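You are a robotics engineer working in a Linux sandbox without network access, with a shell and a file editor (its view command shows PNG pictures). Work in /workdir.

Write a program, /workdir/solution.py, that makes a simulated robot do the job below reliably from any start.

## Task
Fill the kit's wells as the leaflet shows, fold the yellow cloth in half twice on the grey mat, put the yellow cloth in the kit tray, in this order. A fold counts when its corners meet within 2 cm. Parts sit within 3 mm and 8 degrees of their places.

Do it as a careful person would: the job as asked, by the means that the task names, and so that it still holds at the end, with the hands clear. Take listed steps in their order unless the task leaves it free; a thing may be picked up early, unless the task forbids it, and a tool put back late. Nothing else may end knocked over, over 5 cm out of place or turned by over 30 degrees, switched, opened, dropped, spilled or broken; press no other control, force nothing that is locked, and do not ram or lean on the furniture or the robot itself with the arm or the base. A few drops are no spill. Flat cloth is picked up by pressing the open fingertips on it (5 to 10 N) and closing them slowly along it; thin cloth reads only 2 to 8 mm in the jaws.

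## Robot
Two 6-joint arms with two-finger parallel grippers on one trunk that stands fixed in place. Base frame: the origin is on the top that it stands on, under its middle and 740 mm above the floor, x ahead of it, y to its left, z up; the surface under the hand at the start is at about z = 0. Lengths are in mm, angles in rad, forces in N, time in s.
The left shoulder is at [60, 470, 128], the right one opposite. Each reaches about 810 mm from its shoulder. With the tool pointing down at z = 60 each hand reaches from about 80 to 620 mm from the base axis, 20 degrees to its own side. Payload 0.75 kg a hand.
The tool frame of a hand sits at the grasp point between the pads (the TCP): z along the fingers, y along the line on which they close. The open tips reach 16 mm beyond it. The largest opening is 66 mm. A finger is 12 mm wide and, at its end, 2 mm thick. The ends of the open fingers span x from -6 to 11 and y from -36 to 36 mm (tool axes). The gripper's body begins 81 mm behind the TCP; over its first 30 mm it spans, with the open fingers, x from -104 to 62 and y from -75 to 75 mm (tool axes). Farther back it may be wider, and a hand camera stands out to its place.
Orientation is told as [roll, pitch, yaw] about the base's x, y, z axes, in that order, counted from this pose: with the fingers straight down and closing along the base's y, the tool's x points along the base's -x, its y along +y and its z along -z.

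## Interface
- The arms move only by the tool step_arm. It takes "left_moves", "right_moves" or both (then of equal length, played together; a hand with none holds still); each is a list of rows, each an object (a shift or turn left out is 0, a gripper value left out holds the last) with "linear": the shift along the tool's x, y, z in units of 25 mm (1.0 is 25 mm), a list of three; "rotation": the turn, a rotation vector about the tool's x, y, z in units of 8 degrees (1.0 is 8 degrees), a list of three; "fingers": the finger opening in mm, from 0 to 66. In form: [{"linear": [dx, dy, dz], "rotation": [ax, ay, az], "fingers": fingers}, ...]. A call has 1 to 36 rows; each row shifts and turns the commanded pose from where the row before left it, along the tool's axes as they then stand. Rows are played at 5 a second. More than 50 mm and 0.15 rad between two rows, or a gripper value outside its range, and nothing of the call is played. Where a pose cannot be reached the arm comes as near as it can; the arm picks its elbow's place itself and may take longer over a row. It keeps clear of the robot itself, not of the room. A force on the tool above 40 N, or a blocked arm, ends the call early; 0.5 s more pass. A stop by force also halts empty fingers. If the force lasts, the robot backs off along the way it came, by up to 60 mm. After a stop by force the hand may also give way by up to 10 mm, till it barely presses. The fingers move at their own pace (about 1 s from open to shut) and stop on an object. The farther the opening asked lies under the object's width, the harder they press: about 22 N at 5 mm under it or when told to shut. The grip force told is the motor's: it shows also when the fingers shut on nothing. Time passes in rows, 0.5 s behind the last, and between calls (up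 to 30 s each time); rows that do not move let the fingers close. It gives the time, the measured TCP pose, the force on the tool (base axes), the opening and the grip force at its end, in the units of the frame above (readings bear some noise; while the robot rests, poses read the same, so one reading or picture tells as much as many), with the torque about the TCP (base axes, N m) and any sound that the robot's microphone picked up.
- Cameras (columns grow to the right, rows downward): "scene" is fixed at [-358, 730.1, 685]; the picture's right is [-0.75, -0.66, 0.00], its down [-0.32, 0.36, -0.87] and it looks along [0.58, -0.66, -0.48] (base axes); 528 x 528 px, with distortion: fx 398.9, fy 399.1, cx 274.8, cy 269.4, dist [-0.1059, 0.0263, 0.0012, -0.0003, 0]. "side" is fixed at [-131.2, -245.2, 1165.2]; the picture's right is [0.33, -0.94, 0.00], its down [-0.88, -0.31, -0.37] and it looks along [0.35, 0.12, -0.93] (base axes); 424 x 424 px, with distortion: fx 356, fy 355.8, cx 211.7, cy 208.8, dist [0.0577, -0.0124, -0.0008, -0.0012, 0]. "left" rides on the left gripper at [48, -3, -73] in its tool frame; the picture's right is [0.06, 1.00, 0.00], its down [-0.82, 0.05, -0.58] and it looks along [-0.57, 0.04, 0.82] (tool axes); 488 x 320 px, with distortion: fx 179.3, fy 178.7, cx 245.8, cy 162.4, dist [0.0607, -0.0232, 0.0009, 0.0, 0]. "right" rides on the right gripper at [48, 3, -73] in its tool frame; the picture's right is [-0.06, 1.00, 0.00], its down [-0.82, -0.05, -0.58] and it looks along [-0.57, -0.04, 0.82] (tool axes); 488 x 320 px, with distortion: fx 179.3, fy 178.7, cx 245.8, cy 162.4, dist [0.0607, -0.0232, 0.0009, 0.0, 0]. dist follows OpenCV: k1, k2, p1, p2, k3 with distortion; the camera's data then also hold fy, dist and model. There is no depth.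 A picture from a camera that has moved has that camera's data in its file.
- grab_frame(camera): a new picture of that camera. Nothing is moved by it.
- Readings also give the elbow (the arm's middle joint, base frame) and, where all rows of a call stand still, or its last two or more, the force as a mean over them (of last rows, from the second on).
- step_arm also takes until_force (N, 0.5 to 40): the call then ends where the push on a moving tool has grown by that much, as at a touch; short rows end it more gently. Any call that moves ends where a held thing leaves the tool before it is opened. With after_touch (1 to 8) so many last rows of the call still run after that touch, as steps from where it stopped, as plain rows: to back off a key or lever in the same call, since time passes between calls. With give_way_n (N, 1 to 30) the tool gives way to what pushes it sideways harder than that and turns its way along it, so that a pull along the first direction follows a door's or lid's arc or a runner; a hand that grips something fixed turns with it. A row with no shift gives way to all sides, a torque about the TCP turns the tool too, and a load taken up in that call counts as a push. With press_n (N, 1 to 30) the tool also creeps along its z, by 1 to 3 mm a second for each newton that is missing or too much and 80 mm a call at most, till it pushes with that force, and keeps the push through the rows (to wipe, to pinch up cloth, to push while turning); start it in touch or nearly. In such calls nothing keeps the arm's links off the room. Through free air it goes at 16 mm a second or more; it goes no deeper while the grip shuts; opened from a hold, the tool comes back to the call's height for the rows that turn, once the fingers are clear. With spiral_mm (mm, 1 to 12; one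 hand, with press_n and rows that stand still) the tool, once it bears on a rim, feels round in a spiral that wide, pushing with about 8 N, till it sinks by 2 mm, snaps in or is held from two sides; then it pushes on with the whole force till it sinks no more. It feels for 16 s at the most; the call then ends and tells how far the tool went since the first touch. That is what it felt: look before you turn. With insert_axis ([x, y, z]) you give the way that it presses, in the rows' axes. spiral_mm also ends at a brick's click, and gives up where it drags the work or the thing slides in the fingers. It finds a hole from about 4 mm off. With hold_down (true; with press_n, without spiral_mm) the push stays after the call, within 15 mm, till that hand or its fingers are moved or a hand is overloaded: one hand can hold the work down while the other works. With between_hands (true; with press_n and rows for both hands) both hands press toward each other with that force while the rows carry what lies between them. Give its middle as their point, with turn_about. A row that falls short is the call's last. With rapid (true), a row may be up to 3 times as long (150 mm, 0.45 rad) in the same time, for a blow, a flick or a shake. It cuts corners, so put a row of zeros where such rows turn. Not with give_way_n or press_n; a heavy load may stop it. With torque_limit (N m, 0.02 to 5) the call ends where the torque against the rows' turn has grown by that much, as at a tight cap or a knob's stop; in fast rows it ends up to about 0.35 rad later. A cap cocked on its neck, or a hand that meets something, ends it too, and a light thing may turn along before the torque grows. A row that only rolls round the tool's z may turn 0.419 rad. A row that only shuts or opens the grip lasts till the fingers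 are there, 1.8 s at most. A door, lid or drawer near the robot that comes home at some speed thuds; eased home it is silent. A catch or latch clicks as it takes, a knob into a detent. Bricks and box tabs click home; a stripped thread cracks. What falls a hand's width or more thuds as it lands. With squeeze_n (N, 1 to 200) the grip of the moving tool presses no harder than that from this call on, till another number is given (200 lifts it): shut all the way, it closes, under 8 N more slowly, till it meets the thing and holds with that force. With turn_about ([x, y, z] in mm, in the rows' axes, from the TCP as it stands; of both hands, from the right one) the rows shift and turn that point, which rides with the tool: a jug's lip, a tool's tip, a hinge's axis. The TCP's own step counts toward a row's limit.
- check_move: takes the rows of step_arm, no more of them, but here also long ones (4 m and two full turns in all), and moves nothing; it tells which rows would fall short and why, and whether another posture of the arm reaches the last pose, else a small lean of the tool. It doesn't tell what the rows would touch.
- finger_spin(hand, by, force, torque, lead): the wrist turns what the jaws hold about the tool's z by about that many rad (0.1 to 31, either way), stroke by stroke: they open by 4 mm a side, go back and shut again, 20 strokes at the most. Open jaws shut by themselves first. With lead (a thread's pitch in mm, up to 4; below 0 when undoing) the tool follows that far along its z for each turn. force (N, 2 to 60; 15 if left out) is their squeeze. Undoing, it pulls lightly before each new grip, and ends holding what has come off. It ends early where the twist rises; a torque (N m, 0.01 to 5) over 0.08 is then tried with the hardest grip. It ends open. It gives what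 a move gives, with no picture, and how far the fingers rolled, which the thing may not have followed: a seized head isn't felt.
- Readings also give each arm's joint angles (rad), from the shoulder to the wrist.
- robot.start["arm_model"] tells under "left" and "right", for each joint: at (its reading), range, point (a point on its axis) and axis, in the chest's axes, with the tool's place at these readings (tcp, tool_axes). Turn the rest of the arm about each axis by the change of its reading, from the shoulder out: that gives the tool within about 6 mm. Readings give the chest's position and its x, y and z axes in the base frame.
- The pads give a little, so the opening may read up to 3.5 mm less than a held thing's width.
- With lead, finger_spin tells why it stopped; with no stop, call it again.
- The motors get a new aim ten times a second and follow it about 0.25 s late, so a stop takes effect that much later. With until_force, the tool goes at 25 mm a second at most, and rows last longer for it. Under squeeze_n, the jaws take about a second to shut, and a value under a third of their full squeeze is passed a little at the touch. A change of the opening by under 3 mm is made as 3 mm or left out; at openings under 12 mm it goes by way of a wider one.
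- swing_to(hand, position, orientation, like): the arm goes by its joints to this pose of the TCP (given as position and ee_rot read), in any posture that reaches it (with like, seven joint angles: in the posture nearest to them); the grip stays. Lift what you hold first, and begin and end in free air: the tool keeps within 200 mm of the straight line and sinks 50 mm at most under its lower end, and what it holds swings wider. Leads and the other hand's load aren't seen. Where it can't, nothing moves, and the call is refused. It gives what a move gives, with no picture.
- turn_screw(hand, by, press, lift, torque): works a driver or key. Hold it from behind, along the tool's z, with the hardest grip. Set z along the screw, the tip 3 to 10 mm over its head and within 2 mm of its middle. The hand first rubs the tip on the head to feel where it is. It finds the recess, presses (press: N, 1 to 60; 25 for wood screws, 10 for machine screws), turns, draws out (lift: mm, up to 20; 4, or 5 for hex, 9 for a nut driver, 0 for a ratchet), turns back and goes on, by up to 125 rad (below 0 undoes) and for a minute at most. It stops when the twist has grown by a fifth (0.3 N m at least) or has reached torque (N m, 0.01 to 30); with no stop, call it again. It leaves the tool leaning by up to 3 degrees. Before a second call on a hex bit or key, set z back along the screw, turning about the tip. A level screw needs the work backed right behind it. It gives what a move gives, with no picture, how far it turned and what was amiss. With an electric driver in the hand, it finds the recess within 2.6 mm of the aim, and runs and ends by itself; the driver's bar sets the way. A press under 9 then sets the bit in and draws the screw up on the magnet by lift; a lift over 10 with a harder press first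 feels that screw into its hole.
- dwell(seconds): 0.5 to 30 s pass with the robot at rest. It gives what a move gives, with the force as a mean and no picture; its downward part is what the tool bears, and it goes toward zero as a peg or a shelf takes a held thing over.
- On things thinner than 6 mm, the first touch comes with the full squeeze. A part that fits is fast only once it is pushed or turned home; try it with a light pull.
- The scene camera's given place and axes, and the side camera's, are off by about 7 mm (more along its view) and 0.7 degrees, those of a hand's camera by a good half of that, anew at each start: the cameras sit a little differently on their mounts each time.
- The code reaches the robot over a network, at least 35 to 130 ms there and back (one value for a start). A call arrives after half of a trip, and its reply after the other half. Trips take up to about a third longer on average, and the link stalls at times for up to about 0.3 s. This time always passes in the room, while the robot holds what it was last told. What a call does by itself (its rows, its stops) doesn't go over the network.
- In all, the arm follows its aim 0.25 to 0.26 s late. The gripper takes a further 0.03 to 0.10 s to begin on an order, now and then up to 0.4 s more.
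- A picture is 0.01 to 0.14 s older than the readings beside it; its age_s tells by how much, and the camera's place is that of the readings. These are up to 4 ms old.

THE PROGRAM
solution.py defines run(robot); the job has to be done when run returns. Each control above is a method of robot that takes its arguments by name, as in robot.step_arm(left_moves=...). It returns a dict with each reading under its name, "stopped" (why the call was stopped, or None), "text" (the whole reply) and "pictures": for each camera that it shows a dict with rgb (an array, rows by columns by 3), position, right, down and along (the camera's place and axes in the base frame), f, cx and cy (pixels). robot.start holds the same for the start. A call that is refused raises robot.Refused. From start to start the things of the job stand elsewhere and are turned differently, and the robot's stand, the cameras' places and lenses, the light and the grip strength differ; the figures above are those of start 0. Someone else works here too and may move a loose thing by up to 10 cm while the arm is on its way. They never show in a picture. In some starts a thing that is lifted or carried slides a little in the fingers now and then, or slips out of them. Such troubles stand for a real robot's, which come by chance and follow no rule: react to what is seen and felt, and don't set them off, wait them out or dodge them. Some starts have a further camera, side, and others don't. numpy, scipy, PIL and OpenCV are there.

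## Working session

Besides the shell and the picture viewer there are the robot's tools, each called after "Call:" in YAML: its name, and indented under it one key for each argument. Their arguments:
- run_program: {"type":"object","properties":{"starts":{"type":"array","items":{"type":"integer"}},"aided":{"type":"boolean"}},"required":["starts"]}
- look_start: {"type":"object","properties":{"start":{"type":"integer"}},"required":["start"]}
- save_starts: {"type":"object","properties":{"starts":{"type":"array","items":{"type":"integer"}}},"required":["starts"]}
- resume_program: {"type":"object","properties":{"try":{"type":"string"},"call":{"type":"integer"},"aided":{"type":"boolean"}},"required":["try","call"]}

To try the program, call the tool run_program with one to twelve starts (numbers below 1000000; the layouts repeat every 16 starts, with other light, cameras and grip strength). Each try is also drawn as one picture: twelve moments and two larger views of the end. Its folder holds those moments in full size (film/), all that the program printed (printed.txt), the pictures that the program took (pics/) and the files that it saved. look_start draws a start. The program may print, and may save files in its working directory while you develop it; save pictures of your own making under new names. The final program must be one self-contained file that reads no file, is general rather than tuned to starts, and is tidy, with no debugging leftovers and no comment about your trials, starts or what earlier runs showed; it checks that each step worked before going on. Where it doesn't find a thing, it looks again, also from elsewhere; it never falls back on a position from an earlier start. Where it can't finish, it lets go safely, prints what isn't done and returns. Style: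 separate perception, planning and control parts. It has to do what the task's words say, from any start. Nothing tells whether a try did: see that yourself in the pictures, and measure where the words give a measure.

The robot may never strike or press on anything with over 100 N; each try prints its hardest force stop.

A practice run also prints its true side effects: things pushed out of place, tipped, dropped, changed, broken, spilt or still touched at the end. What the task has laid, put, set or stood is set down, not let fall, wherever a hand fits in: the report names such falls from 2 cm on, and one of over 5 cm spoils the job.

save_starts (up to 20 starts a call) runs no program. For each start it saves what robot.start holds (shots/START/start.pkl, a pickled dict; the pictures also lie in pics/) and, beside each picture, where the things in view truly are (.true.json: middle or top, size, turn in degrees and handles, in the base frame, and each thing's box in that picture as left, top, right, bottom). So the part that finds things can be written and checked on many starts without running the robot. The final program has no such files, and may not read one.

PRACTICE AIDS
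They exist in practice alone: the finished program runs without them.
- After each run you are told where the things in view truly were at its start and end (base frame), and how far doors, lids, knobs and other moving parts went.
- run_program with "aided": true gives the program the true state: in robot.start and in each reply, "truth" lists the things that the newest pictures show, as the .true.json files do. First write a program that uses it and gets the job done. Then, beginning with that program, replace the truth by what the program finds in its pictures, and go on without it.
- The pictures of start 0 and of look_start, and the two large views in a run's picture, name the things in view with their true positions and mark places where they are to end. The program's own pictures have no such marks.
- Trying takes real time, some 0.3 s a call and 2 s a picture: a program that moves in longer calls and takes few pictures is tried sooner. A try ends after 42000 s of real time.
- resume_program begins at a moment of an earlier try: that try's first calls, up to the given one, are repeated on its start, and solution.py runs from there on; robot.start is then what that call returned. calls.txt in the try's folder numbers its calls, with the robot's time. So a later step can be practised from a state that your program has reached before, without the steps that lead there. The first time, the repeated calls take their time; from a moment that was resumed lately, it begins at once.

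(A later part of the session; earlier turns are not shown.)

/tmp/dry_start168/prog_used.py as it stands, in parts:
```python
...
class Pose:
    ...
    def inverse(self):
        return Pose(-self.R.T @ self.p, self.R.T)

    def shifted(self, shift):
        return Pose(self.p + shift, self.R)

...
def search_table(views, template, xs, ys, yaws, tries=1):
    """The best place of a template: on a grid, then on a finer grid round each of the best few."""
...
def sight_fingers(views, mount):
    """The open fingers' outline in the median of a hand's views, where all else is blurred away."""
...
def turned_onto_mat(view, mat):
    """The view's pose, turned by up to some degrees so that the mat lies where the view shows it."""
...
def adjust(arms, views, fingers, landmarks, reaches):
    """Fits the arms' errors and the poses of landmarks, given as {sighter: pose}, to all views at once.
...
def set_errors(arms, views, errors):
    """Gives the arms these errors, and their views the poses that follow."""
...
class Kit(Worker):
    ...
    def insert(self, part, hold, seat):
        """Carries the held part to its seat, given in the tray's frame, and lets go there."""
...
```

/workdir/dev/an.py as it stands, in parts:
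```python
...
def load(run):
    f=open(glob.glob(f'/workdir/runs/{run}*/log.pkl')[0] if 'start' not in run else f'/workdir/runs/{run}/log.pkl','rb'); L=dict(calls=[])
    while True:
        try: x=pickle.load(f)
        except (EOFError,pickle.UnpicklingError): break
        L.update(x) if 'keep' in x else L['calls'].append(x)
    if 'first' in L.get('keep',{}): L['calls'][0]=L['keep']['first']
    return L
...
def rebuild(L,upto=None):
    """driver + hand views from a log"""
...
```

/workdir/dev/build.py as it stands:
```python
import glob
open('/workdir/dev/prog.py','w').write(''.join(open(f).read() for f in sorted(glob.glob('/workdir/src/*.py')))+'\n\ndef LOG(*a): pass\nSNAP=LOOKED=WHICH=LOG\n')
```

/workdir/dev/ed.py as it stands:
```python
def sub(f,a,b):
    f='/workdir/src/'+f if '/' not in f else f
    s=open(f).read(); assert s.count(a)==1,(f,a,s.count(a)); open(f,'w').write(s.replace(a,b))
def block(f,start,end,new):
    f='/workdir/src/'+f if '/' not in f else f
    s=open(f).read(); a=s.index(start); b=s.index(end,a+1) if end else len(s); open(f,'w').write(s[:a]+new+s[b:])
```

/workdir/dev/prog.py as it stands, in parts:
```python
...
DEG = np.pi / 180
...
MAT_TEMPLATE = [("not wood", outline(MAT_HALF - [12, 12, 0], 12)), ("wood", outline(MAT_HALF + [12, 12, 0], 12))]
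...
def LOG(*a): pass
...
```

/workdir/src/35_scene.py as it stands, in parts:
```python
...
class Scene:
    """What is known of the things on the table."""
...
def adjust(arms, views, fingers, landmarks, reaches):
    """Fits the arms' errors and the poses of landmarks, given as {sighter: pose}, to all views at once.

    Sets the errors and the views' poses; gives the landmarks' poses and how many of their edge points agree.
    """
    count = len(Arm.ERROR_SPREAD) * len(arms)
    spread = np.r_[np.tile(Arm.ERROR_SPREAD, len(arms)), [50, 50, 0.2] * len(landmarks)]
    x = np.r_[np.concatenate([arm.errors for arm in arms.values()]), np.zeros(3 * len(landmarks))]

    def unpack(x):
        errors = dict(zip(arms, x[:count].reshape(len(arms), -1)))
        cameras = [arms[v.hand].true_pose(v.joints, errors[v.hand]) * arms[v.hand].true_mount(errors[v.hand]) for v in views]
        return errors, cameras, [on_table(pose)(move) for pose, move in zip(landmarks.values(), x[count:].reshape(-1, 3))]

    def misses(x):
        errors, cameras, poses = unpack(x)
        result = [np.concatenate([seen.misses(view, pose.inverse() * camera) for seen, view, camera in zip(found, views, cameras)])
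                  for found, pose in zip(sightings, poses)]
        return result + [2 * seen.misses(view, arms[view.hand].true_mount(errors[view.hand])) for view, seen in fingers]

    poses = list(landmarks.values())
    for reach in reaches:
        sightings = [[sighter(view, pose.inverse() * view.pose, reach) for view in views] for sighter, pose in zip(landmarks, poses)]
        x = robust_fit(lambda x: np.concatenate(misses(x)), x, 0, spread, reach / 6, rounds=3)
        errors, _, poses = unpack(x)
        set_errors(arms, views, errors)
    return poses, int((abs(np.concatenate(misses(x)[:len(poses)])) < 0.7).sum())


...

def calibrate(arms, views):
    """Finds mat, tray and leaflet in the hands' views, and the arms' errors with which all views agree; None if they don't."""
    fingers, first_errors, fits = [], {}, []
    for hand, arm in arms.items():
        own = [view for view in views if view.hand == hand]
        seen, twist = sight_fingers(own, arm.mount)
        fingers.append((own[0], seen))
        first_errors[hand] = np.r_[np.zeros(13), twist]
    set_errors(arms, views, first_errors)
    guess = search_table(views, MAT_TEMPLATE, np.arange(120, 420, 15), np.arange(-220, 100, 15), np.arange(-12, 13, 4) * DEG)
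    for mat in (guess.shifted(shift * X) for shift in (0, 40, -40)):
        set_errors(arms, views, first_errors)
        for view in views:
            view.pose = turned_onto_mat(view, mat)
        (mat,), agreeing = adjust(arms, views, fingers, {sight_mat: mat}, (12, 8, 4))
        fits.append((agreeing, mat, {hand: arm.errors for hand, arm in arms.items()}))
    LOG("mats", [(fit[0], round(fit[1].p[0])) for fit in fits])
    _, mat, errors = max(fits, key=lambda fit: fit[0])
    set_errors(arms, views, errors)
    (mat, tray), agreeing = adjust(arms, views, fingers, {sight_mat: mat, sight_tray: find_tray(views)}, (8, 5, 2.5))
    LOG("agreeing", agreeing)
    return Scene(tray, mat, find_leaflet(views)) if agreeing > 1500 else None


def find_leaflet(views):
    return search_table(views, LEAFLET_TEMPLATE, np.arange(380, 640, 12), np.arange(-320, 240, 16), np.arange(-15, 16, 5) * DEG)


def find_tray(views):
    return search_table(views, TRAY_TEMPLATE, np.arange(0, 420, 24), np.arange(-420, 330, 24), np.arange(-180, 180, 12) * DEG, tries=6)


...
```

```bash
cd /workdir; ls /tmp/bash_jobs.1000/b81263fb4a68; cat /tmp/bash_jobs.1000/b81263fb4a68/rc 2>/dev/null; ps aux | grep calstat | head -3; wc -l /tmp/cal0.txt; cut -c1-130 /tmp/cal0.txt | sed 's/_start/ /'
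```

```text
pid
rc
stderr
stdout
waiter
0
agent    28036  0.0  0.0   4320  2600 ?        S    22:16   0:00 grep calstat
128 /tmp/cal0.txt
024 45 17 [224, 785, 157, 1278] [147.0, 150.0] [5.0, 1.0] [([(385, 276), (386, 276), (387, 275)],), (2446,)]
024 46 17 [215, 1055, 121, 1305] [147.0, 149.0] [-4.0, 0.0] [([(346, 268), (349, 270), (251, 275)],), (2691,)]
024 48 17 [235, 984, 142, 1251] [147.0, 149.0] [-1.0, 0.0] [([(377, 268), (377, 269), (376, 268)],), (2616,)]
024 49 17 [205, 1082, 123, 1274] [146.0, 150.0] [-0.0, 0.0] [([(341, 271), (307, 273), (323, 269)],), (2684,)]
024 50 16 [218, 981, 163, 1275] [147.0, 149.0] [-2.0, -1.0] [([(389, 270), (390, 270), (389, 270)],), (2636,)]
024 51 16 [214, 947, 151, 1284] [147.0, 150.0] [-1.0, -3.0] [([(368, 271), (367, 271), (366, 270)],), (2597,)]
024 52 17 [241, 926, 134, 1293] [147.0, 149.0] [3.0, -1.0] [([(371, 273), (371, 274), (333, 260)],), (2594,)]
024 54 16 [217, 871, 141, 1292] [147.0, 149.0] [-1.0, -1.0] [([(361, 269), (361, 269), (287, 246)],), (2516,)]
024 55 17 [226, 820, 160, 1366] [147.0, 149.0] [5.0, 3.0] [([(403, 276), (401, 276), (334, 258)],), (2576,)]
025 56 17 [202, 987, 127, 1124] [147.0, 149.0] [-1.0, 0.0] [([(327, 220), (330, 220), (329, 220)],), (2442,)]
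025 57 17 [219, 1012, 164, 1414] [147.0, 149.0] [-5.0, 2.0] [([(393, 268), (394, 268), (390, 268)],), (2810,)]
025 58 17 [231, 856, 144, 1272] [147.0, 149.0] [0.0, 0.0] [([(383, 273), (381, 273), (328, 256)],), (2499,)]
025 59 17 [206, 935, 144, 1364] [147.0, 150.0] [0.0, -1.0] [([(362, 272), (360, 273), (304, 254)],), (2648,)]
025 60 16 [222, 901, 170, 1348] [147.0, 149.0] [9.0, 3.0] [([(322, 260), (410, 280), (133, 199)],), (2633,)]
025 61 16 [219, 901, 167, 1304] [146.0, 150.0] [6.0, 1.0] [([(392, 276), (395, 276), (321, 261)],), (2591,)]
025 62 19 [217, 1002, 136, 1360] [147.0, 149.0] [-4.0, -0.0] [([(360, 270), (360, 270), (285, 271)],), (2714,)]
025 63 16 [218, 884, 139, 1308] [147.0, 150.0] [-0.0, 2.0] [([(364, 271), (370, 272), (196, 243)],), (2544,)]
025 64 17 [237, 916, 159, 1270] [147.0, 149.0] [-1.0, 0.0] [([(397, 268), (397, 269), (397, 268)],), (2582,)]
032 65 16 [200, 869, 135, 1270] [147.0, 150.0] [-0.0, -0.0] [([(318, 270), (333, 271), (276, 262)],), (2476,)]
032 66 15 [214, 1009, 162, 1259] [147.0, 149.0] [-2.0, -0.0] [([(383, 270), (383, 270), (383, 270)],), (2636,)]
032 67 13 [202, 833, 142, 1206] [147.0, 150.0] [-2.0, -3.0] [([(245, 391), (262, 409), (349, 271)],), (2386,)]
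032 68 15 [219, 793, 125, 1192] [147.0, 150.0] [3.0, -1.0] [([(341, 273), (342, 273), (294, 254)],), (2338,)]
032 69 11 [209, 900, 125, 1287] [147.0, 150.0] [0.0, -1.0] [([(349, 272), (344, 272), (345, 272)],), (2525,)]
032 70 15 [223, 967, 143, 1168] [147.0, 149.0] [-1.0, -0.0] [([(380, 269), (374, 269), (158, 249)],), (2503,)]
032 71 12 [216, 781, 176, 1377] [148.0, 149.0] [5.0, 2.0] [([(394, 278), (397, 278), (328, 258)],), (2553,)]
032 72 12 [199, 959, 120, 1093] [147.0, 150.0] [-2.0, -0.0] [([(314, 220), (313, 221), (314, 220)],), (2372,)]
032 73 14 [211, 972, 160, 1396] [147.0, 149.0] [-5.0, 3.0] [([(381, 267), (381, 268), (266, 245)],), (2737,)]
033 74 14 [228, 915, 152, 1278] [147.0, 149.0] [1.0, 1.0] [([(378, 274), (382, 274), (322, 256)],), (2578,)]
033 75 13 [210, 967, 124, 1324] [148.0, 150.0] [0.0, -0.0] [([(349, 272), (348, 272), (241, 244)],), (2624,)]
033 76 14 [215, 990, 123, 1294] [147.0, 149.0] [9.0, 3.0] [([(294, 251), (356, 279), (108, 195)],), (2620,)]
033 77 16 [222, 932, 173, 1270] [147.0, 149.0] [7.0, 1.0] [([(399, 277), (399, 277), (400, 277)],), (2598,)]
033 78 12 [216, 1009, 141, 1437] [147.0, 149.0] [-5.0, -0.0] [([(355, 268), (354, 269), (344, 268)],), (2805,)]
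033 79 15 [223, 999, 138, 1224] [147.0, 149.0] [0.0, 3.0] [([(370, 271), (357, 273), (225, 251)],), (2579,)]
033 80 14 [228, 997, 153, 1305] [147.0, 149.0] [-0.0, -0.0] [([(393, 270), (394, 270), (393, 270)],), (2681,)]
033 81 12 [196, 996, 137, 1298] [146.0, 150.0] [-0.0, -0.0] [([(336, 270), (318, 275), (337, 270)],), (2621,)]
033 82 12 [211, 1001, 157, 1282] [147.0, 150.0] [-3.0, -0.0] [([(386, 270), (387, 270), (386, 270)],), (2651,)]
033 83 13 [218, 1057, 148, 1199] [146.0, 149.0] [-1.0, -2.0] [([(358, 269), (341, 271), (359, 269)],), (2625,)]
033 84 15 [221, 824, 126, 1266] [147.0, 150.0] [3.0, -1.0] [([(351, 273), (351, 273), (320, 271)],), (2437,)]
034 85 15 [212, 862, 127, 1314] [147.0, 150.0] [0.0, -1.0] [([(339, 272), (340, 272), (288, 256)],), (2517,)]
034 86 13 [204, 921, 136, 1171] [147.0, 149.0] [-0.0, -1.0] [([(357, 269), (357, 269), (278, 256)],), (2432,)]
034 87 14 [231, 882, 128, 1336] [147.0, 149.0] [5.0, 3.0] [([(367, 276), (367, 277), (269, 266)],), (2581,)]
034 88 11 [198, 964, 114, 1153] [147.0, 149.0] [-2.0, -0.0] [([(311, 220), (311, 220), (312, 220)],), (2425,)]
034 89 13 [218, 970, 133, 1357] [148.0, 149.0] [-6.0, 2.0] [([(372, 267), (368, 268), (288, 239)],), (2678,)]
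034 90 16 [231, 871, 153, 1228] [147.0, 149.0] [0.0, 1.0] [([(394, 272), (394, 272), (322, 254)],), (2483,)]
034 91 17 [210, 1018, 140, 1322] [147.0, 149.0] [1.0, 0.0] [([(358, 273), (355, 273), (358, 273)],), (2691,)]
034 92 16 [228, 799, 179, 1350] [147.0, 149.0] [8.0, 2.0] [([(334, 257), (415, 279), (153, 208)],), (2556,)]
034 93 16 [226, 1012, 169, 1319] [147.0, 149.0] [7.0, 2.0] [([(399, 278), (398, 278), (330, 264)],), (2722,)]
034 94 16 [214, 976, 154, 1437] [147.0, 149.0] [-5.0, -0.0] [([(385, 268), (380, 268), (342, 268)],), (2782,)]
034 95 16 [223, 906, 139, 1254] [147.0, 149.0] [1.0, 2.0] [([(371, 271), (331, 275), (317, 258)],), (2519,)]
035 100 15 [230, 965, 126, 1200] [147.0, 149.0] [3.0, -1.0] [([(358, 273), (359, 273), (357, 273)],), (2516,)]
035 101 17 [212, 996, 139, 1309] [147.0, 149.0] [0.0, -2.0] [([(354, 272), (353, 272), (358, 272)],), (2654,)]
035 102 17 [222, 930, 148, 1188] [147.0, 150.0] [-1.0, -0.0] [([(374, 268), (375, 269), (213, 243)],), (2483,)]
035 103 17 [228, 1017, 179, 1362] [147.0, 149.0] [4.0, 3.0] [([(410, 275), (409, 276), (338, 245)],), (2783,)]
035 104 16 [177, 981, 118, 1078] [147.0, 150.0] [-2.0, -0.0] [([(277, 220), (290, 220), (280, 219)],), (2351,)]
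035 105 17 [206, 947, 152, 1300] [147.0, 149.0] [-5.0, 2.0] [([(362, 269), (361, 269), (363, 269)],), (2604,)]
035 106 17 [229, 1030, 152, 1323] [147.0, 149.0] [-0.0, 2.0] [([(391, 272), (388, 272), (327, 254)],), (2735,)]
035 96 17 [234, 891, 136, 1313] [148.0, 149.0] [-1.0, -1.0] [([(373, 270), (374, 270), (379, 269)],), (2573,)]
035 97 16 [199, 838, 127, 1340] [147.0, 150.0] [0.0, -1.0] [([(324, 271), (284, 277), (299, 268)],), (2507,)]
035 98 18 [207, 1019, 156, 1189] [147.0, 149.0] [-3.0, -1.0] [([(380, 270), (381, 270), (379, 270)],), (2568,)]
035 99 16 [215, 1003, 146, 1182] [146.0, 150.0] [-1.0, -2.0] [([(377, 270), (334, 273), (377, 270)],), (2542,)]
036 107 17 [208, 994, 141, 1340] [147.0, 149.0] [1.0, 0.0] [([(360, 273), (359, 273), (353, 273)],), (2685,)]
036 108 17 [225, 892, 135, 1263] [147.0, 149.0] [10.0, 3.0] [([(296, 260), (353, 281), (127, 215)],), (2515,)]
036 109 15 [232, 923, 169, 1338] [146.0, 149.0] [6.0, 2.0] [([(406, 276), (401, 276), (359, 273)],), (2667,)]
036 110 15 [220, 938, 142, 1365] [147.0, 150.0] [-5.0, -1.0] [([(371, 269), (371, 269), (331, 269)],), (2669,)]
036 111 15 [223, 966, 136, 1245] [147.0, 149.0] [0.0, 3.0] [([(360, 271), (357, 272), (224, 250)],), (2567,)]
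036 112 14 [230, 1008, 138, 1248] [147.0, 149.0] [-0.0, 0.0] [([(364, 270), (364, 271), (365, 270)],), (2624,)]
036 113 16 [211, 938, 135, 1317] [147.0, 150.0] [-0.0, -1.0] [([(337, 270), (341, 271), (287, 257)],), (2608,)]
036 114 16 [207, 1025, 159, 1170] [147.0, 149.0] [-2.0, -1.0] [([(373, 271), (375, 271), (372, 271)],), (2561,)]
036 115 10 [210, 845, 140, 1273] [147.0, 150.0] [-1.0, -4.0] [([(357, 270), (356, 270), (354, 270)],), (2468,)]
036 116 10 [235, 839, 135, 1289] [147.0, 150.0] [2.0, -0.0] [([(368, 272), (370, 272), (335, 268)],), (2503,)]
036 117 13 [202, 1000, 136, 1296] [147.0, 149.0] [0.0, -0.0] [([(338, 272), (338, 272), (341, 272)],), (2631,)]
037 118 15 [224, 850, 150, 1108] [147.0, 150.0] [-1.0, -1.0] [([(388, 269), (390, 269), (329, 264)],), (2334,)]
037 119 18 [219, 800, 166, 1289] [148.0, 149.0] [6.0, 2.0] [([(398, 277), (391, 278), (321, 260)],), (2476,)]
037 120 17 [205, 998, 114, 1041] [147.0, 149.0] [-1.0, -0.0] [([(322, 220), (320, 221), (320, 220)],), (2356,)]
037 121 17 [217, 1002, 130, 1328] [147.0, 149.0] [-5.0, 2.0] [([(361, 268), (359, 268), (258, 242)],), (2674,)]
037 122 17 [224, 906, 154, 1368] [147.0, 149.0] [0.0, 1.0] [([(384, 273), (368, 273), (319, 256)],), (2654,)]
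037 123 17 [215, 1038, 125, 1367] [147.0, 149.0] [1.0, 0.0] [([(343, 273), (349, 274), (307, 263)],), (2741,)]
037 124 17 [221, 882, 160, 1369] [147.0, 149.0] [9.0, 3.0] [([(318, 252), (338, 275), (160, 200)],), (2632,)]
037 125 17 [218, 932, 158, 1299] [147.0, 150.0] [6.0, 2.0] [([(377, 277), (379, 277), (372, 277)],), (2608,)]
037 126 16 [211, 928, 149, 1386] [147.0, 149.0] [-4.0, -1.0] [([(360, 270), (360, 270), (309, 272)],), (2672,)]
037 127 16 [215, 919, 137, 1267] [147.0, 150.0] [-0.0, 3.0] [([(367, 271), (366, 271), (283, 251)],), (2539,)]
037 128 16 [223, 904, 155, 1240] [148.0, 149.0] [-0.0, -0.0] [([(383, 270), (382, 270), (383, 270)],), (2520,)]
038 129 15 [148, 1038, 124, 1275] [147.0, 150.0] [-1.0, -0.0] [([(271, 269), (276, 271), (220, 248)],), (2584,)]
038 130 16 [208, 920, 167, 1246] [146.0, 150.0] [-2.0, -1.0] [([(375, 270), (375, 270), (374, 270)],), (2543,)]
038 131 16 [209, 851, 147, 1197] [147.0, 150.0] [-2.0, -3.0] [([(361, 269), (362, 269), (363, 269)],), (2399,)]
038 132 16 [229, 936, 127, 1260] [147.0, 149.0] [3.0, -0.0] [([(361, 273), (360, 274), (355, 273)],), (2546,)]
038 133 16 [194, 964, 108, 1370] [147.0, 150.0] [1.0, -1.0] [([(301, 272), (282, 283), (301, 272)],), (2634,)]
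038 134 17 [226, 908, 151, 1211] [147.0, 149.0] [-0.0, -0.0] [([(387, 269), (388, 269), (320, 251)],), (2500,)]
038 135 16 [216, 1026, 142, 1382] [148.0, 149.0] [5.0, 3.0] [([(186, 277), (299, 278), (81, 223)],), (2764,)]
038 136 15 [200, 989, 132, 1206] [147.0, 149.0] [-1.0, -0.0] [([(332, 221), (331, 221), (331, 221)],), (2529,)]
038 137 15 [221, 997, 147, 1295] [148.0, 149.0] [-5.0, 3.0] [([(380, 268), (376, 268), (326, 257)],), (2653,)]
038 138 16 [230, 902, 153, 1252] [148.0, 149.0] [1.0, 1.0] [([(382, 273), (384, 273), (328, 256)],), (2539,)]
038 139 15 [214, 991, 146, 1344] [147.0, 149.0] [1.0, -0.0] [([(367, 273), (367, 274), (309, 258)],), (2692,)]
039 140 16 [218, 930, 174, 1288] [147.0, 149.0] [9.0, 3.0] [([(306, 248), (384, 279), (146, 204)],), (2593,)]
039 141 16 [219, 821, 171, 1270] [147.0, 149.0] [7.0, 1.0] [([(395, 277), (395, 277), (395, 277)],), (2482,)]
039 142 17 [216, 1008, 137, 1339] [147.0, 149.0] [-4.0, -0.0] [([(361, 268), (361, 268), (252, 271)],), (2702,)]
039 143 16 [223, 861, 110, 1219] [147.0, 150.0] [0.0, 2.0] [([(313, 270), (243, 280), (288, 260)],), (2415,)]
039 144 17 [237, 1005, 139, 1241] [148.0, 149.0] [-1.0, 0.0] [([(370, 270), (372, 270), (376, 269)],), (2618,)]
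039 145 16 [201, 1017, 124, 1353] [147.0, 150.0] [-0.0, -0.0] [([(327, 270), (312, 275), (323, 270)],), (2694,)]
039 146 16 [209, 958, 153, 1212] [147.0, 150.0] [-3.0, -1.0] [([(377, 270), (377, 270), (375, 269)],), (2529,)]
039 147 15 [172, 1033, 153, 1247] [148.0, 150.0] [-1.0, -3.0] [([(295, 269), (270, 287), (303, 268)],), (2602,)]
039 148 16 [227, 911, 127, 1191] [147.0, 149.0] [3.0, -0.0] [([(353, 273), (352, 273), (316, 267)],), (2450,)]
039 149 16 [197, 1021, 140, 1311] [147.0, 149.0] [1.0, -1.0] [([(348, 273), (349, 273), (348, 273)],), (2660,)]
039 150 17 [224, 840, 143, 1185] [147.0, 149.0] [-0.0, -1.0] [([(376, 270), (372, 270), (307, 250)],), (2391,)]
040 151 16 [228, 984, 129, 1265] [147.0, 149.0] [5.0, 4.0] [([(361, 276), (354, 276), (314, 258)],), (2604,)]
040 152 18 [196, 959, 142, 1142] [147.0, 149.0] [-2.0, 0.0] [([(334, 219), (338, 219), (331, 219)],), (2437,)]
040 153 16 [213, 1004, 166, 1387] [147.0, 149.0] [-6.0, 2.0] [([(387, 268), (388, 268), (323, 248)],), (2767,)]
040 154 16 [224, 1008, 153, 1274] [148.0, 149.0] [1.0, 2.0] [([(381, 273), (383, 274), (316, 257)],), (2658,)]
040 155 21 [215, 993, 124, 1324] [147.0, 149.0] [1.0, -0.0] [([(353, 273), (349, 273), (304, 256)],), (2656,)]
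040 156 17 [224, 878, 175, 1389] [147.0, 149.0] [9.0, 2.0] [([(243, 286), (362, 280), (267, 278)],), (2666,)]
040 157 17 [226, 941, 172, 1218] [147.0, 149.0] [6.0, 1.0] [([(398, 277), (398, 277), (396, 277)],), (2554,)]
040 158 16 [205, 1033, 145, 1311] [147.0, 149.0] [-4.0, -1.0] [([(356, 269), (355, 269), (256, 268)],), (2698,)]
040 159 15 [224, 902, 138, 1210] [147.0, 150.0] [0.0, 2.0] [([(363, 272), (341, 274), (318, 255)],), (2479,)]
040 160 16 [230, 963, 158, 1331] [147.0, 149.0] [-0.0, -0.0] [([(396, 270), (386, 271), (398, 270)],), (2682,)]
040 161 16 [193, 927, 132, 1339] [147.0, 150.0] [-0.0, -1.0] [([(328, 270), (277, 289), (328, 270)],), (2583,)]
040 162 17 [212, 906, 156, 1187] [147.0, 150.0] [-3.0, -1.0] [([(383, 269), (383, 269), (382, 269)],), (2461,)]
041 163 17 [205, 912, 151, 1282] [147.0, 150.0] [-1.0, -4.0] [([(355, 271), (358, 271), (252, 246)],), (2547,)]
041 164 17 [217, 876, 124, 1291] [147.0, 150.0] [2.0, -1.0] [([(343, 272), (342, 272), (293, 251)],), (2505,)]
041 165 19 [204, 963, 130, 1361] [147.0, 150.0] [0.0, -1.0] [([(332, 272), (334, 272), (279, 251)],), (2661,)]
041 166 15 [220, 803, 146, 1194] [147.0, 150.0] [-0.0, -1.0] [([(377, 269), (375, 269), (195, 246)],), (2360,)]
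041 167 13 [234, 1002, 120, 1342] [147.0, 149.0] [5.0, 4.0] [([(368, 276), (368, 276), (294, 260)],), (2695,)]
041 168 12 [201, 983, 128, 1129] [147.0, 149.0] [-2.0, 1.0] [([(330, 218), (329, 219), (261, 206)],), (2440,)]
041 169 14 [214, 973, 150, 1434] [147.0, 149.0] [-5.0, 2.0] [([(360, 267), (363, 267), (294, 240)],), (2772,)]
041 170 11 [213, 961, 157, 1276] [147.0, 149.0] [-0.0, 1.0] [([(382, 272), (380, 272), (329, 255)],), (2609,)]
041 171 13 [209, 968, 139, 1291] [147.0, 149.0] [1.0, 0.0] [([(351, 272), (352, 273), (336, 271)],), (2608,)]
041 172 11 [227, 200, 115, 1365] [114.0, 149.0] [18.0, -0.0] [([(300, 240), (340, 261), (147, 195)],), (1909,)]
041 173 16 [215, 925, 169, 1266] [146.0, 150.0] [6.0, 1.0] [([(396, 275), (398, 276), (396, 275)],), (2575,)]
041 174 11 [217, 960, 132, 1416] [147.0, 149.0] [-4.0, -1.0] [([(352, 269), (352, 269), (265, 257)],), (2721,)]
```

```bash
cd /workdir && cat > /tmp/basin.py <<'E'
import sys,os,time; os.environ['OMP_NUM_THREADS']='1'; os.environ['OPENBLAS_NUM_THREADS']='1'; sys.path.insert(0,'/workdir/dev')
from an import *
from multiprocessing import Pool
cv2.setNumThreads(1)
def one(f):
    L=pickle.load(open(f,'rb')); d,views=rebuild(L); arms=d.arms
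    fingers, first_errors = [], {}
    for hand, arm in arms.items():
        own = [view for view in views if view.hand == hand]; seen, twist = sight_fingers(own, arm.mount); fingers.append((own[0], seen)); first_errors[hand] = np.r_[np.zeros(13), twist]
    set_errors(arms, views, first_errors)
    guess = search_table(views, MAT_TEMPLATE, np.arange(120, 420, 15), np.arange(-220, 100, 15), np.arange(-12, 13, 4) * DEG)
    out=[f[10:-4],np.round(guess.p[:2]).tolist(),round(guess.yaw/DEG,1)]
    for s in (-30,0,30,60):
        mat=guess.shifted(s*X); set_errors(arms, views, first_errors); row=[]
        for k in range(3):
            for view in views: view.pose = turned_onto_mat(view, mat)
            (mat,), ag = adjust(arms, views, fingers, {sight_mat: mat}, (12, 8, 4)); row.append(f'{ag}@{mat.p[0]:.0f}')
        out.append(f'\n   {s}: '+' '.join(row))
    return out
if __name__=='__main__':
    with Pool(2) as p:
        for r in p.imap(one,[glob.glob(f'/tmp/surv/*start{s}.pkl')[0] for s in sys.argv[1:]]): print(*r,flush=True)
E
time python3 /tmp/basin.py 172 124 135 67 156 108
```

```text
041_start172 [206.0, -66.0] -4.3 
   -30: 150@225 314@243 342@258 
   0: 300@240 335@257 340@265 
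   30: 338@261 406@279 405@279 
   60: 395@279 404@279 404@279
037_start124 [214.0, -78.0] -2.0 
   -30: 183@225 317@245 336@259 
   0: 318@252 332@261 333@270 
   30: 333@261 336@269 388@280 
   60: 388@280 388@280 388@280
038_start135 [225.0, -100.0] 8.0 
   -30: 114@239 188@271 286@278 
   0: 186@277 248@275 275@277 
   30: 288@278 365@276 365@276 
   60: 299@278 365@276 365@276
032_start67 [390.0, -48.0] -2.0 
   -30: 320@274 348@269 348@269 
   0: 245@391 261@402 261@402 
   30: 263@409 266@408 266@408 
   60: 237@470 227@476 229@478
040_start156 [240.0, -44.0] 4.0 
   -30: 273@284 265@282 400@280 
   0: 243@286 259@281 397@280 
   30: 361@280 397@280 398@280 
   60: 357@281 396@280 398@280
036_start108 [218.0, -74.0] -2.0 
   -30: 163@234 303@248 309@260 
   0: 296@260 316@270 366@281 
   30: 307@271 366@281 366@281 
   60: 363@281 366@281 366@281
real	1m32.610s
user	2m55.553s
sys	0m1.323s
```

```bash
cd /workdir && mkdir -p old/041 && cp src/*.py old/041/ && python3 - <<'E'
import sys; sys.path.insert(0,'dev')
from ed import *
f='35_scene.py'
sub(f,"gives the landmarks' poses and how many of their edge points agree.","gives the landmarks' poses and how many of their edge points agree in each view.")
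sub(f,'''        result = [np.concatenate([seen.misses(view, pose.inverse() * camera) for seen, view, camera in zip(found, views, cameras)])
                  for found, pose in zip(sightings, poses)]
''','''        result = [np.concatenate([seen.misses(view, pose.inverse() * camera) for seen, pose in zip(found, poses)])
                  for found, view, camera in zip(sightings, views, cameras)]
''')
sub(f,"sightings = [[sighter(view, pose.inverse() * view.pose, reach) for view in views] for sighter, pose in zip(landmarks, poses)]",
      "sightings = [[sighter(view, pose.inverse() * view.pose, reach) for sighter, pose in zip(landmarks, poses)] for view in views]")
sub(f,"    return poses, int((abs(np.concatenate(misses(x)[:len(poses)])) < 0.7).sum())","    return poses, np.array([(abs(found) < 0.7).sum() for found in misses(x)[:len(views)]])")
block(f,"def calibrate(arms, views):","def find_leaflet",'''def calibrate(arms, views):
    """Finds mat, tray and leaflet in the hands' views, and the arms' errors with which all views agree; None if they don't."""
    def fit_mat(mat, errors):
        set_errors(arms, views, errors)
        for view in views:
            view.pose = turned_onto_mat(view, mat)
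        (mat,), agreeing = adjust(arms, views, fingers, {sight_mat: mat}, (12, 8, 4))
        return agreeing.sum(), mat, {hand: arm.errors for hand, arm in arms.items()}

    fingers, first_errors = [], {}
    for hand, arm in arms.items():
        own = [view for view in views if view.hand == hand]
        seen, twist = sight_fingers(own, arm.mount)
        fingers.append((own[0], seen))
        first_errors[hand] = np.r_[np.zeros(13), twist]
    set_errors(arms, views, first_errors)
    guess = search_table(views, MAT_TEMPLATE, np.arange(120, 420, 15), np.arange(-220, 100, 15), np.arange(-12, 13, 4) * DEG)
    fits = [fit_mat(guess.shifted(shift * X), first_errors) for shift in (0, 50, -50, 100, -100)]
    LOG("mats", [(int(fit[0]), round(fit[1].p[0])) for fit in fits])
    for _, mat, errors in sorted(fits, key=lambda fit: -fit[0]):
        for _ in range(2):
            _, mat, errors = fit_mat(mat, errors)
        (mat, tray), agreeing = adjust(arms, views, fingers, {sight_mat: mat, sight_tray: find_tray(views)}, (8, 5, 2.5))
        LOG("agreeing", agreeing.sum())
        if all(agreeing[[view.hand == hand for view in views]].sum() > 650 for hand in arms):
            return Scene(tray, mat, find_leaflet(views))
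    return None


''')
E
python3 dev/build.py && (nohup python3 dev/calstat.py > /tmp/cal1.txt 2>&1 &) ; sleep 1; cat dev/post.py; cat dev/peek2.py
```

```text
import sys; sys.path.insert(0,'/workdir/dev')
from orth import *
# post.py index cols half cell runs...: the index-th look of each run, contrast stretched
def one(run,k,half,cell):
    L,sc,vs=calibrated(run); off=L['keep']['off']; tag,a,b=L['keep']['looks'][k]
    t=L['calls'][b-1]['truth']['yellow cloth']; C=off(np.array(t['own_corners'])); mid=(C.min(0)+C.max(0))/4+off(np.array(t['centre']))/2
    im=top([v for v in vs if a<=v.index<b],mid,half,cell).astype(float); y=(im[...,0]+im[...,1])/2-im[...,2]>50
    lo,hi=np.percentile(im[y][:,1],[1,99.5]); g=np.clip((im[...,1]-lo)/(hi-lo),0,1)*215+40
    im=np.where(y[...,None],g[...,None]*[1,1,.6],im*.35).astype(np.uint8).copy()
    for j,c in enumerate(C):
        p=((mid+half-c)[[1,0]]/cell).astype(int); cv2.circle(im,tuple(p),3,(255,0,0),1); cv2.putText(im,f'{j}:{c[2]:.0f}',tuple(p+[5,5]),0,0.36,(255,40,40),1)
    return im,f"{run[9:]}/{k} {t['lies_open']} t{t['top_z']:.0f}"
if __name__=='__main__':
    r=[one(x.split('/')[0],int(x.split('/')[1]) if '/' in x else int(sys.argv[1]),float(sys.argv[3]),float(sys.argv[4])) for x in sys.argv[5:]]
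    sheet([x[0] for x in r],int(sys.argv[2]),labels=[x[1] for x in r])
import sys,re; sys.path.insert(0,'/workdir/dev')
from an import *
# peek2.py pattern cols RUN...
ims=[];lab=[]
for run in sys.argv[3:]:
    L=load(run); seen=set()
    for tag,a,b in L['keep'].get('snaps',[]):
        if re.search(sys.argv[1],tag) and tag not in seen:
            seen.add(tag)
            for c in L['calls'][a:b]:
                if c['name']=='grab_frame' and c['kw']['camera']=='left':
                    im=np.asarray(c['reply']['pictures']['left']['rgb'])[40:220,125:365].astype(float)
                    ims.append(cv2.resize(np.clip(im*1.15,0,255),None,fx=2,fy=2,interpolation=cv2.INTER_CUBIC)); lab.append(f"{run[9:]} {tag}")
sheet(ims,int(sys.argv[2]),labels=lab)
```

```bash
cd /workdir && python3 dev/post.py 0 4 190 0.8 041_start169/3 041_start169/6 041_start169/8 041_start169/10 041_start169/11 041_start169/15 041_start169/18 041_start169/21 041_start165/15 041_start165/17 041_start174/11 041_start174/13
```

```text
Traceback (most recent call last):
  File "/workdir/dev/post.py", line 14, in <module>
    r=[one(x.split('/')[0],int(x.split('/')[1]) if '/' in x else int(sys.argv[1]),float(sys.argv[3]),float(sys.argv[4])) for x in sys.argv[5:]]
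       ~~~^^^^^^^^^^^^^^^^^^^^^^^^^^^^^^^^^^^^^^^^^^^^^^^^^^^^^^^^^^^^^^^^^^^^^^^^^^^^^^^^^^^^^^^^^^^^^^^^^^^^^^^^^^^^^^
  File "/workdir/dev/post.py", line 5, in one
    L,sc,vs=calibrated(run); off=L['keep']['off']; tag,a,b=L['keep']['looks'][k]
                                                           ~~~~~~~~~~~~~~~~~~^^^
IndexError: list index out of range
```

View /tmp/s.png

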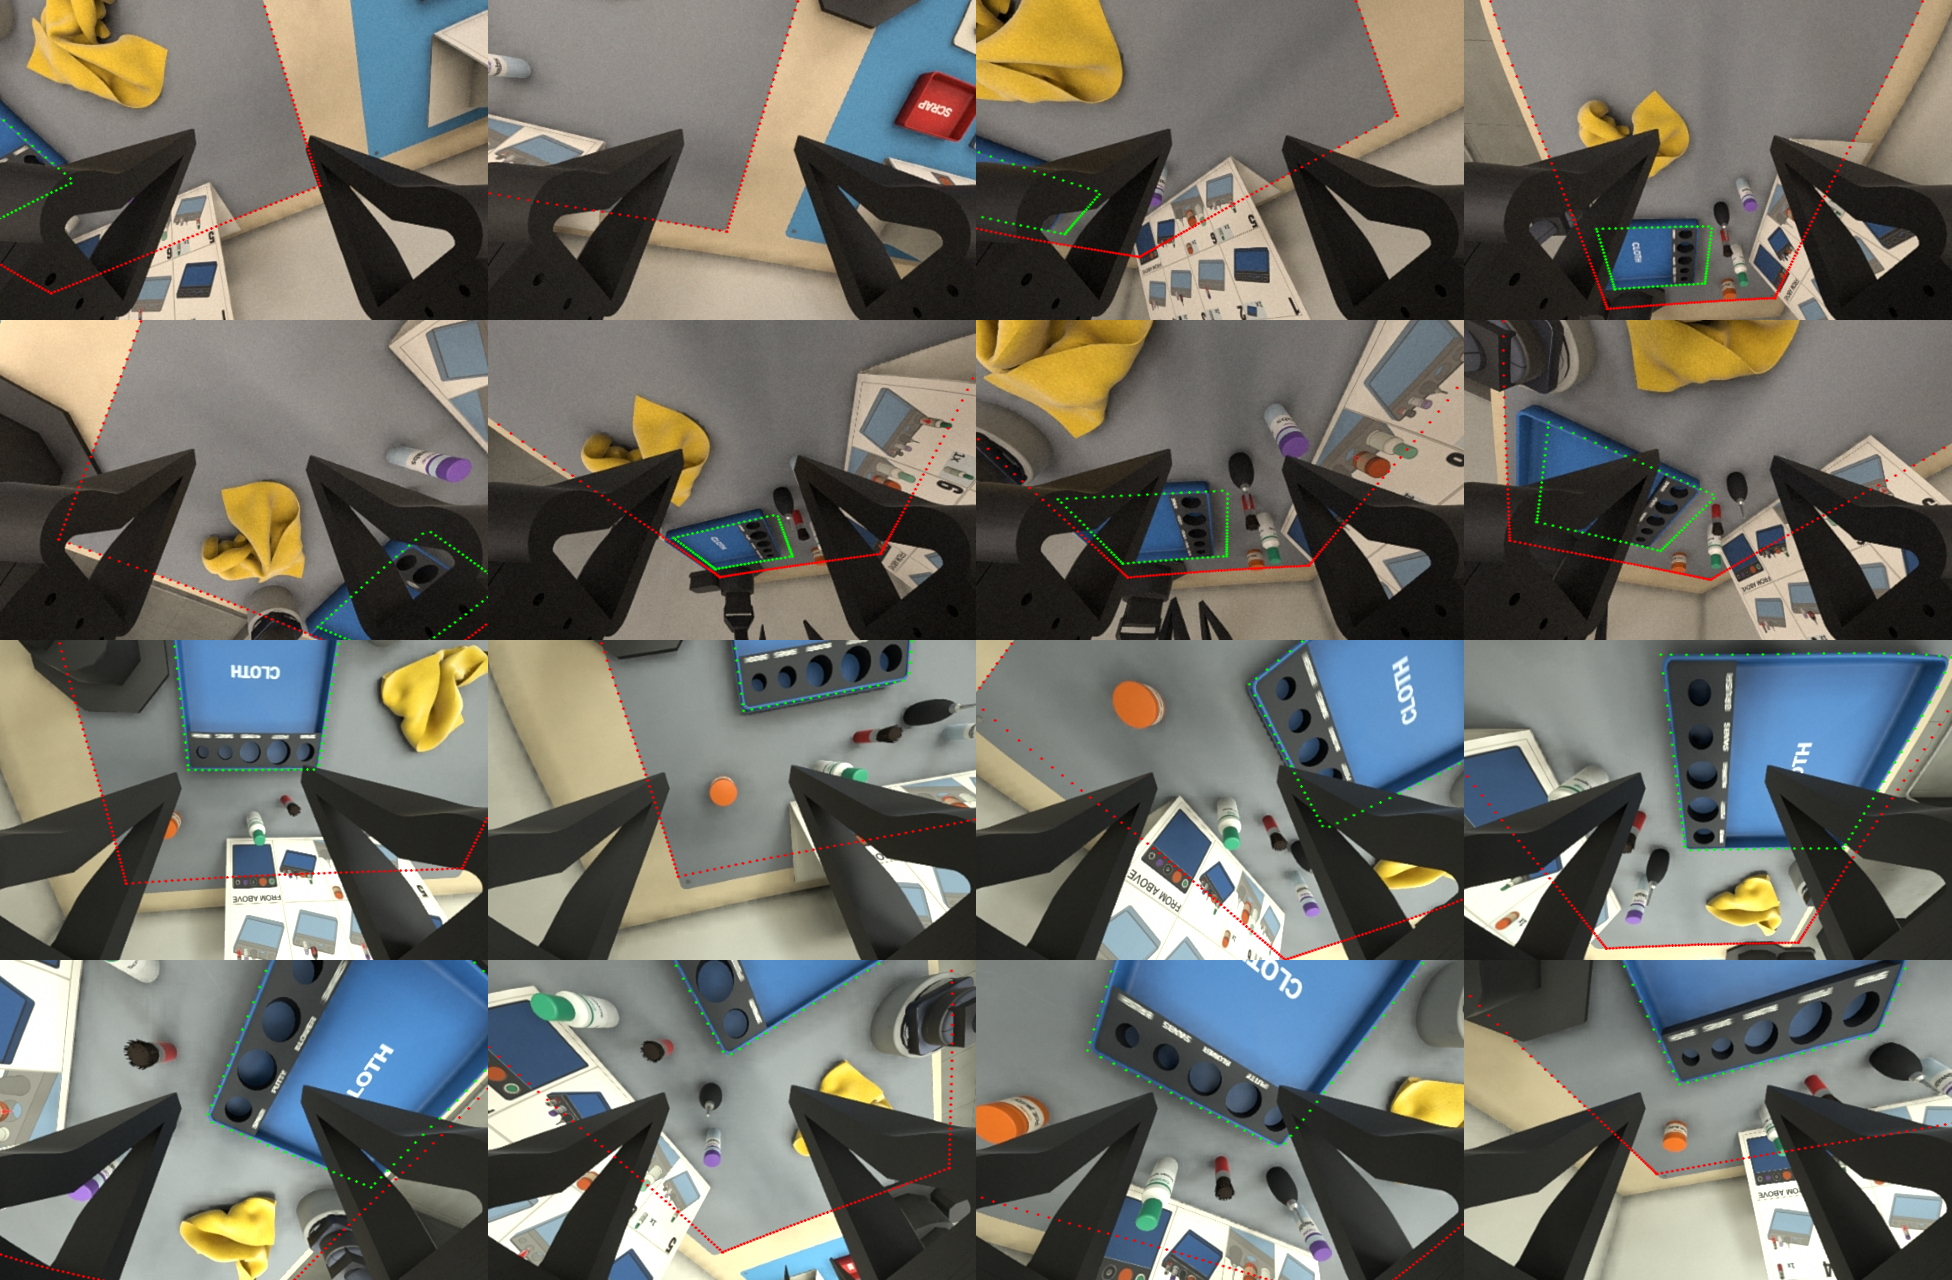

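```bash
cd /workdir && python3 dev/post.py 0 4 190 0.8 041_start169/3 041_start169/6 041_start169/8 041_start169/10 041_start169/11 041_start169/15 041_start169/18 041_start169/20 041_start165/16 041_start165/18 041_start174/12 041_start174/13
```

```text
(no output)
```

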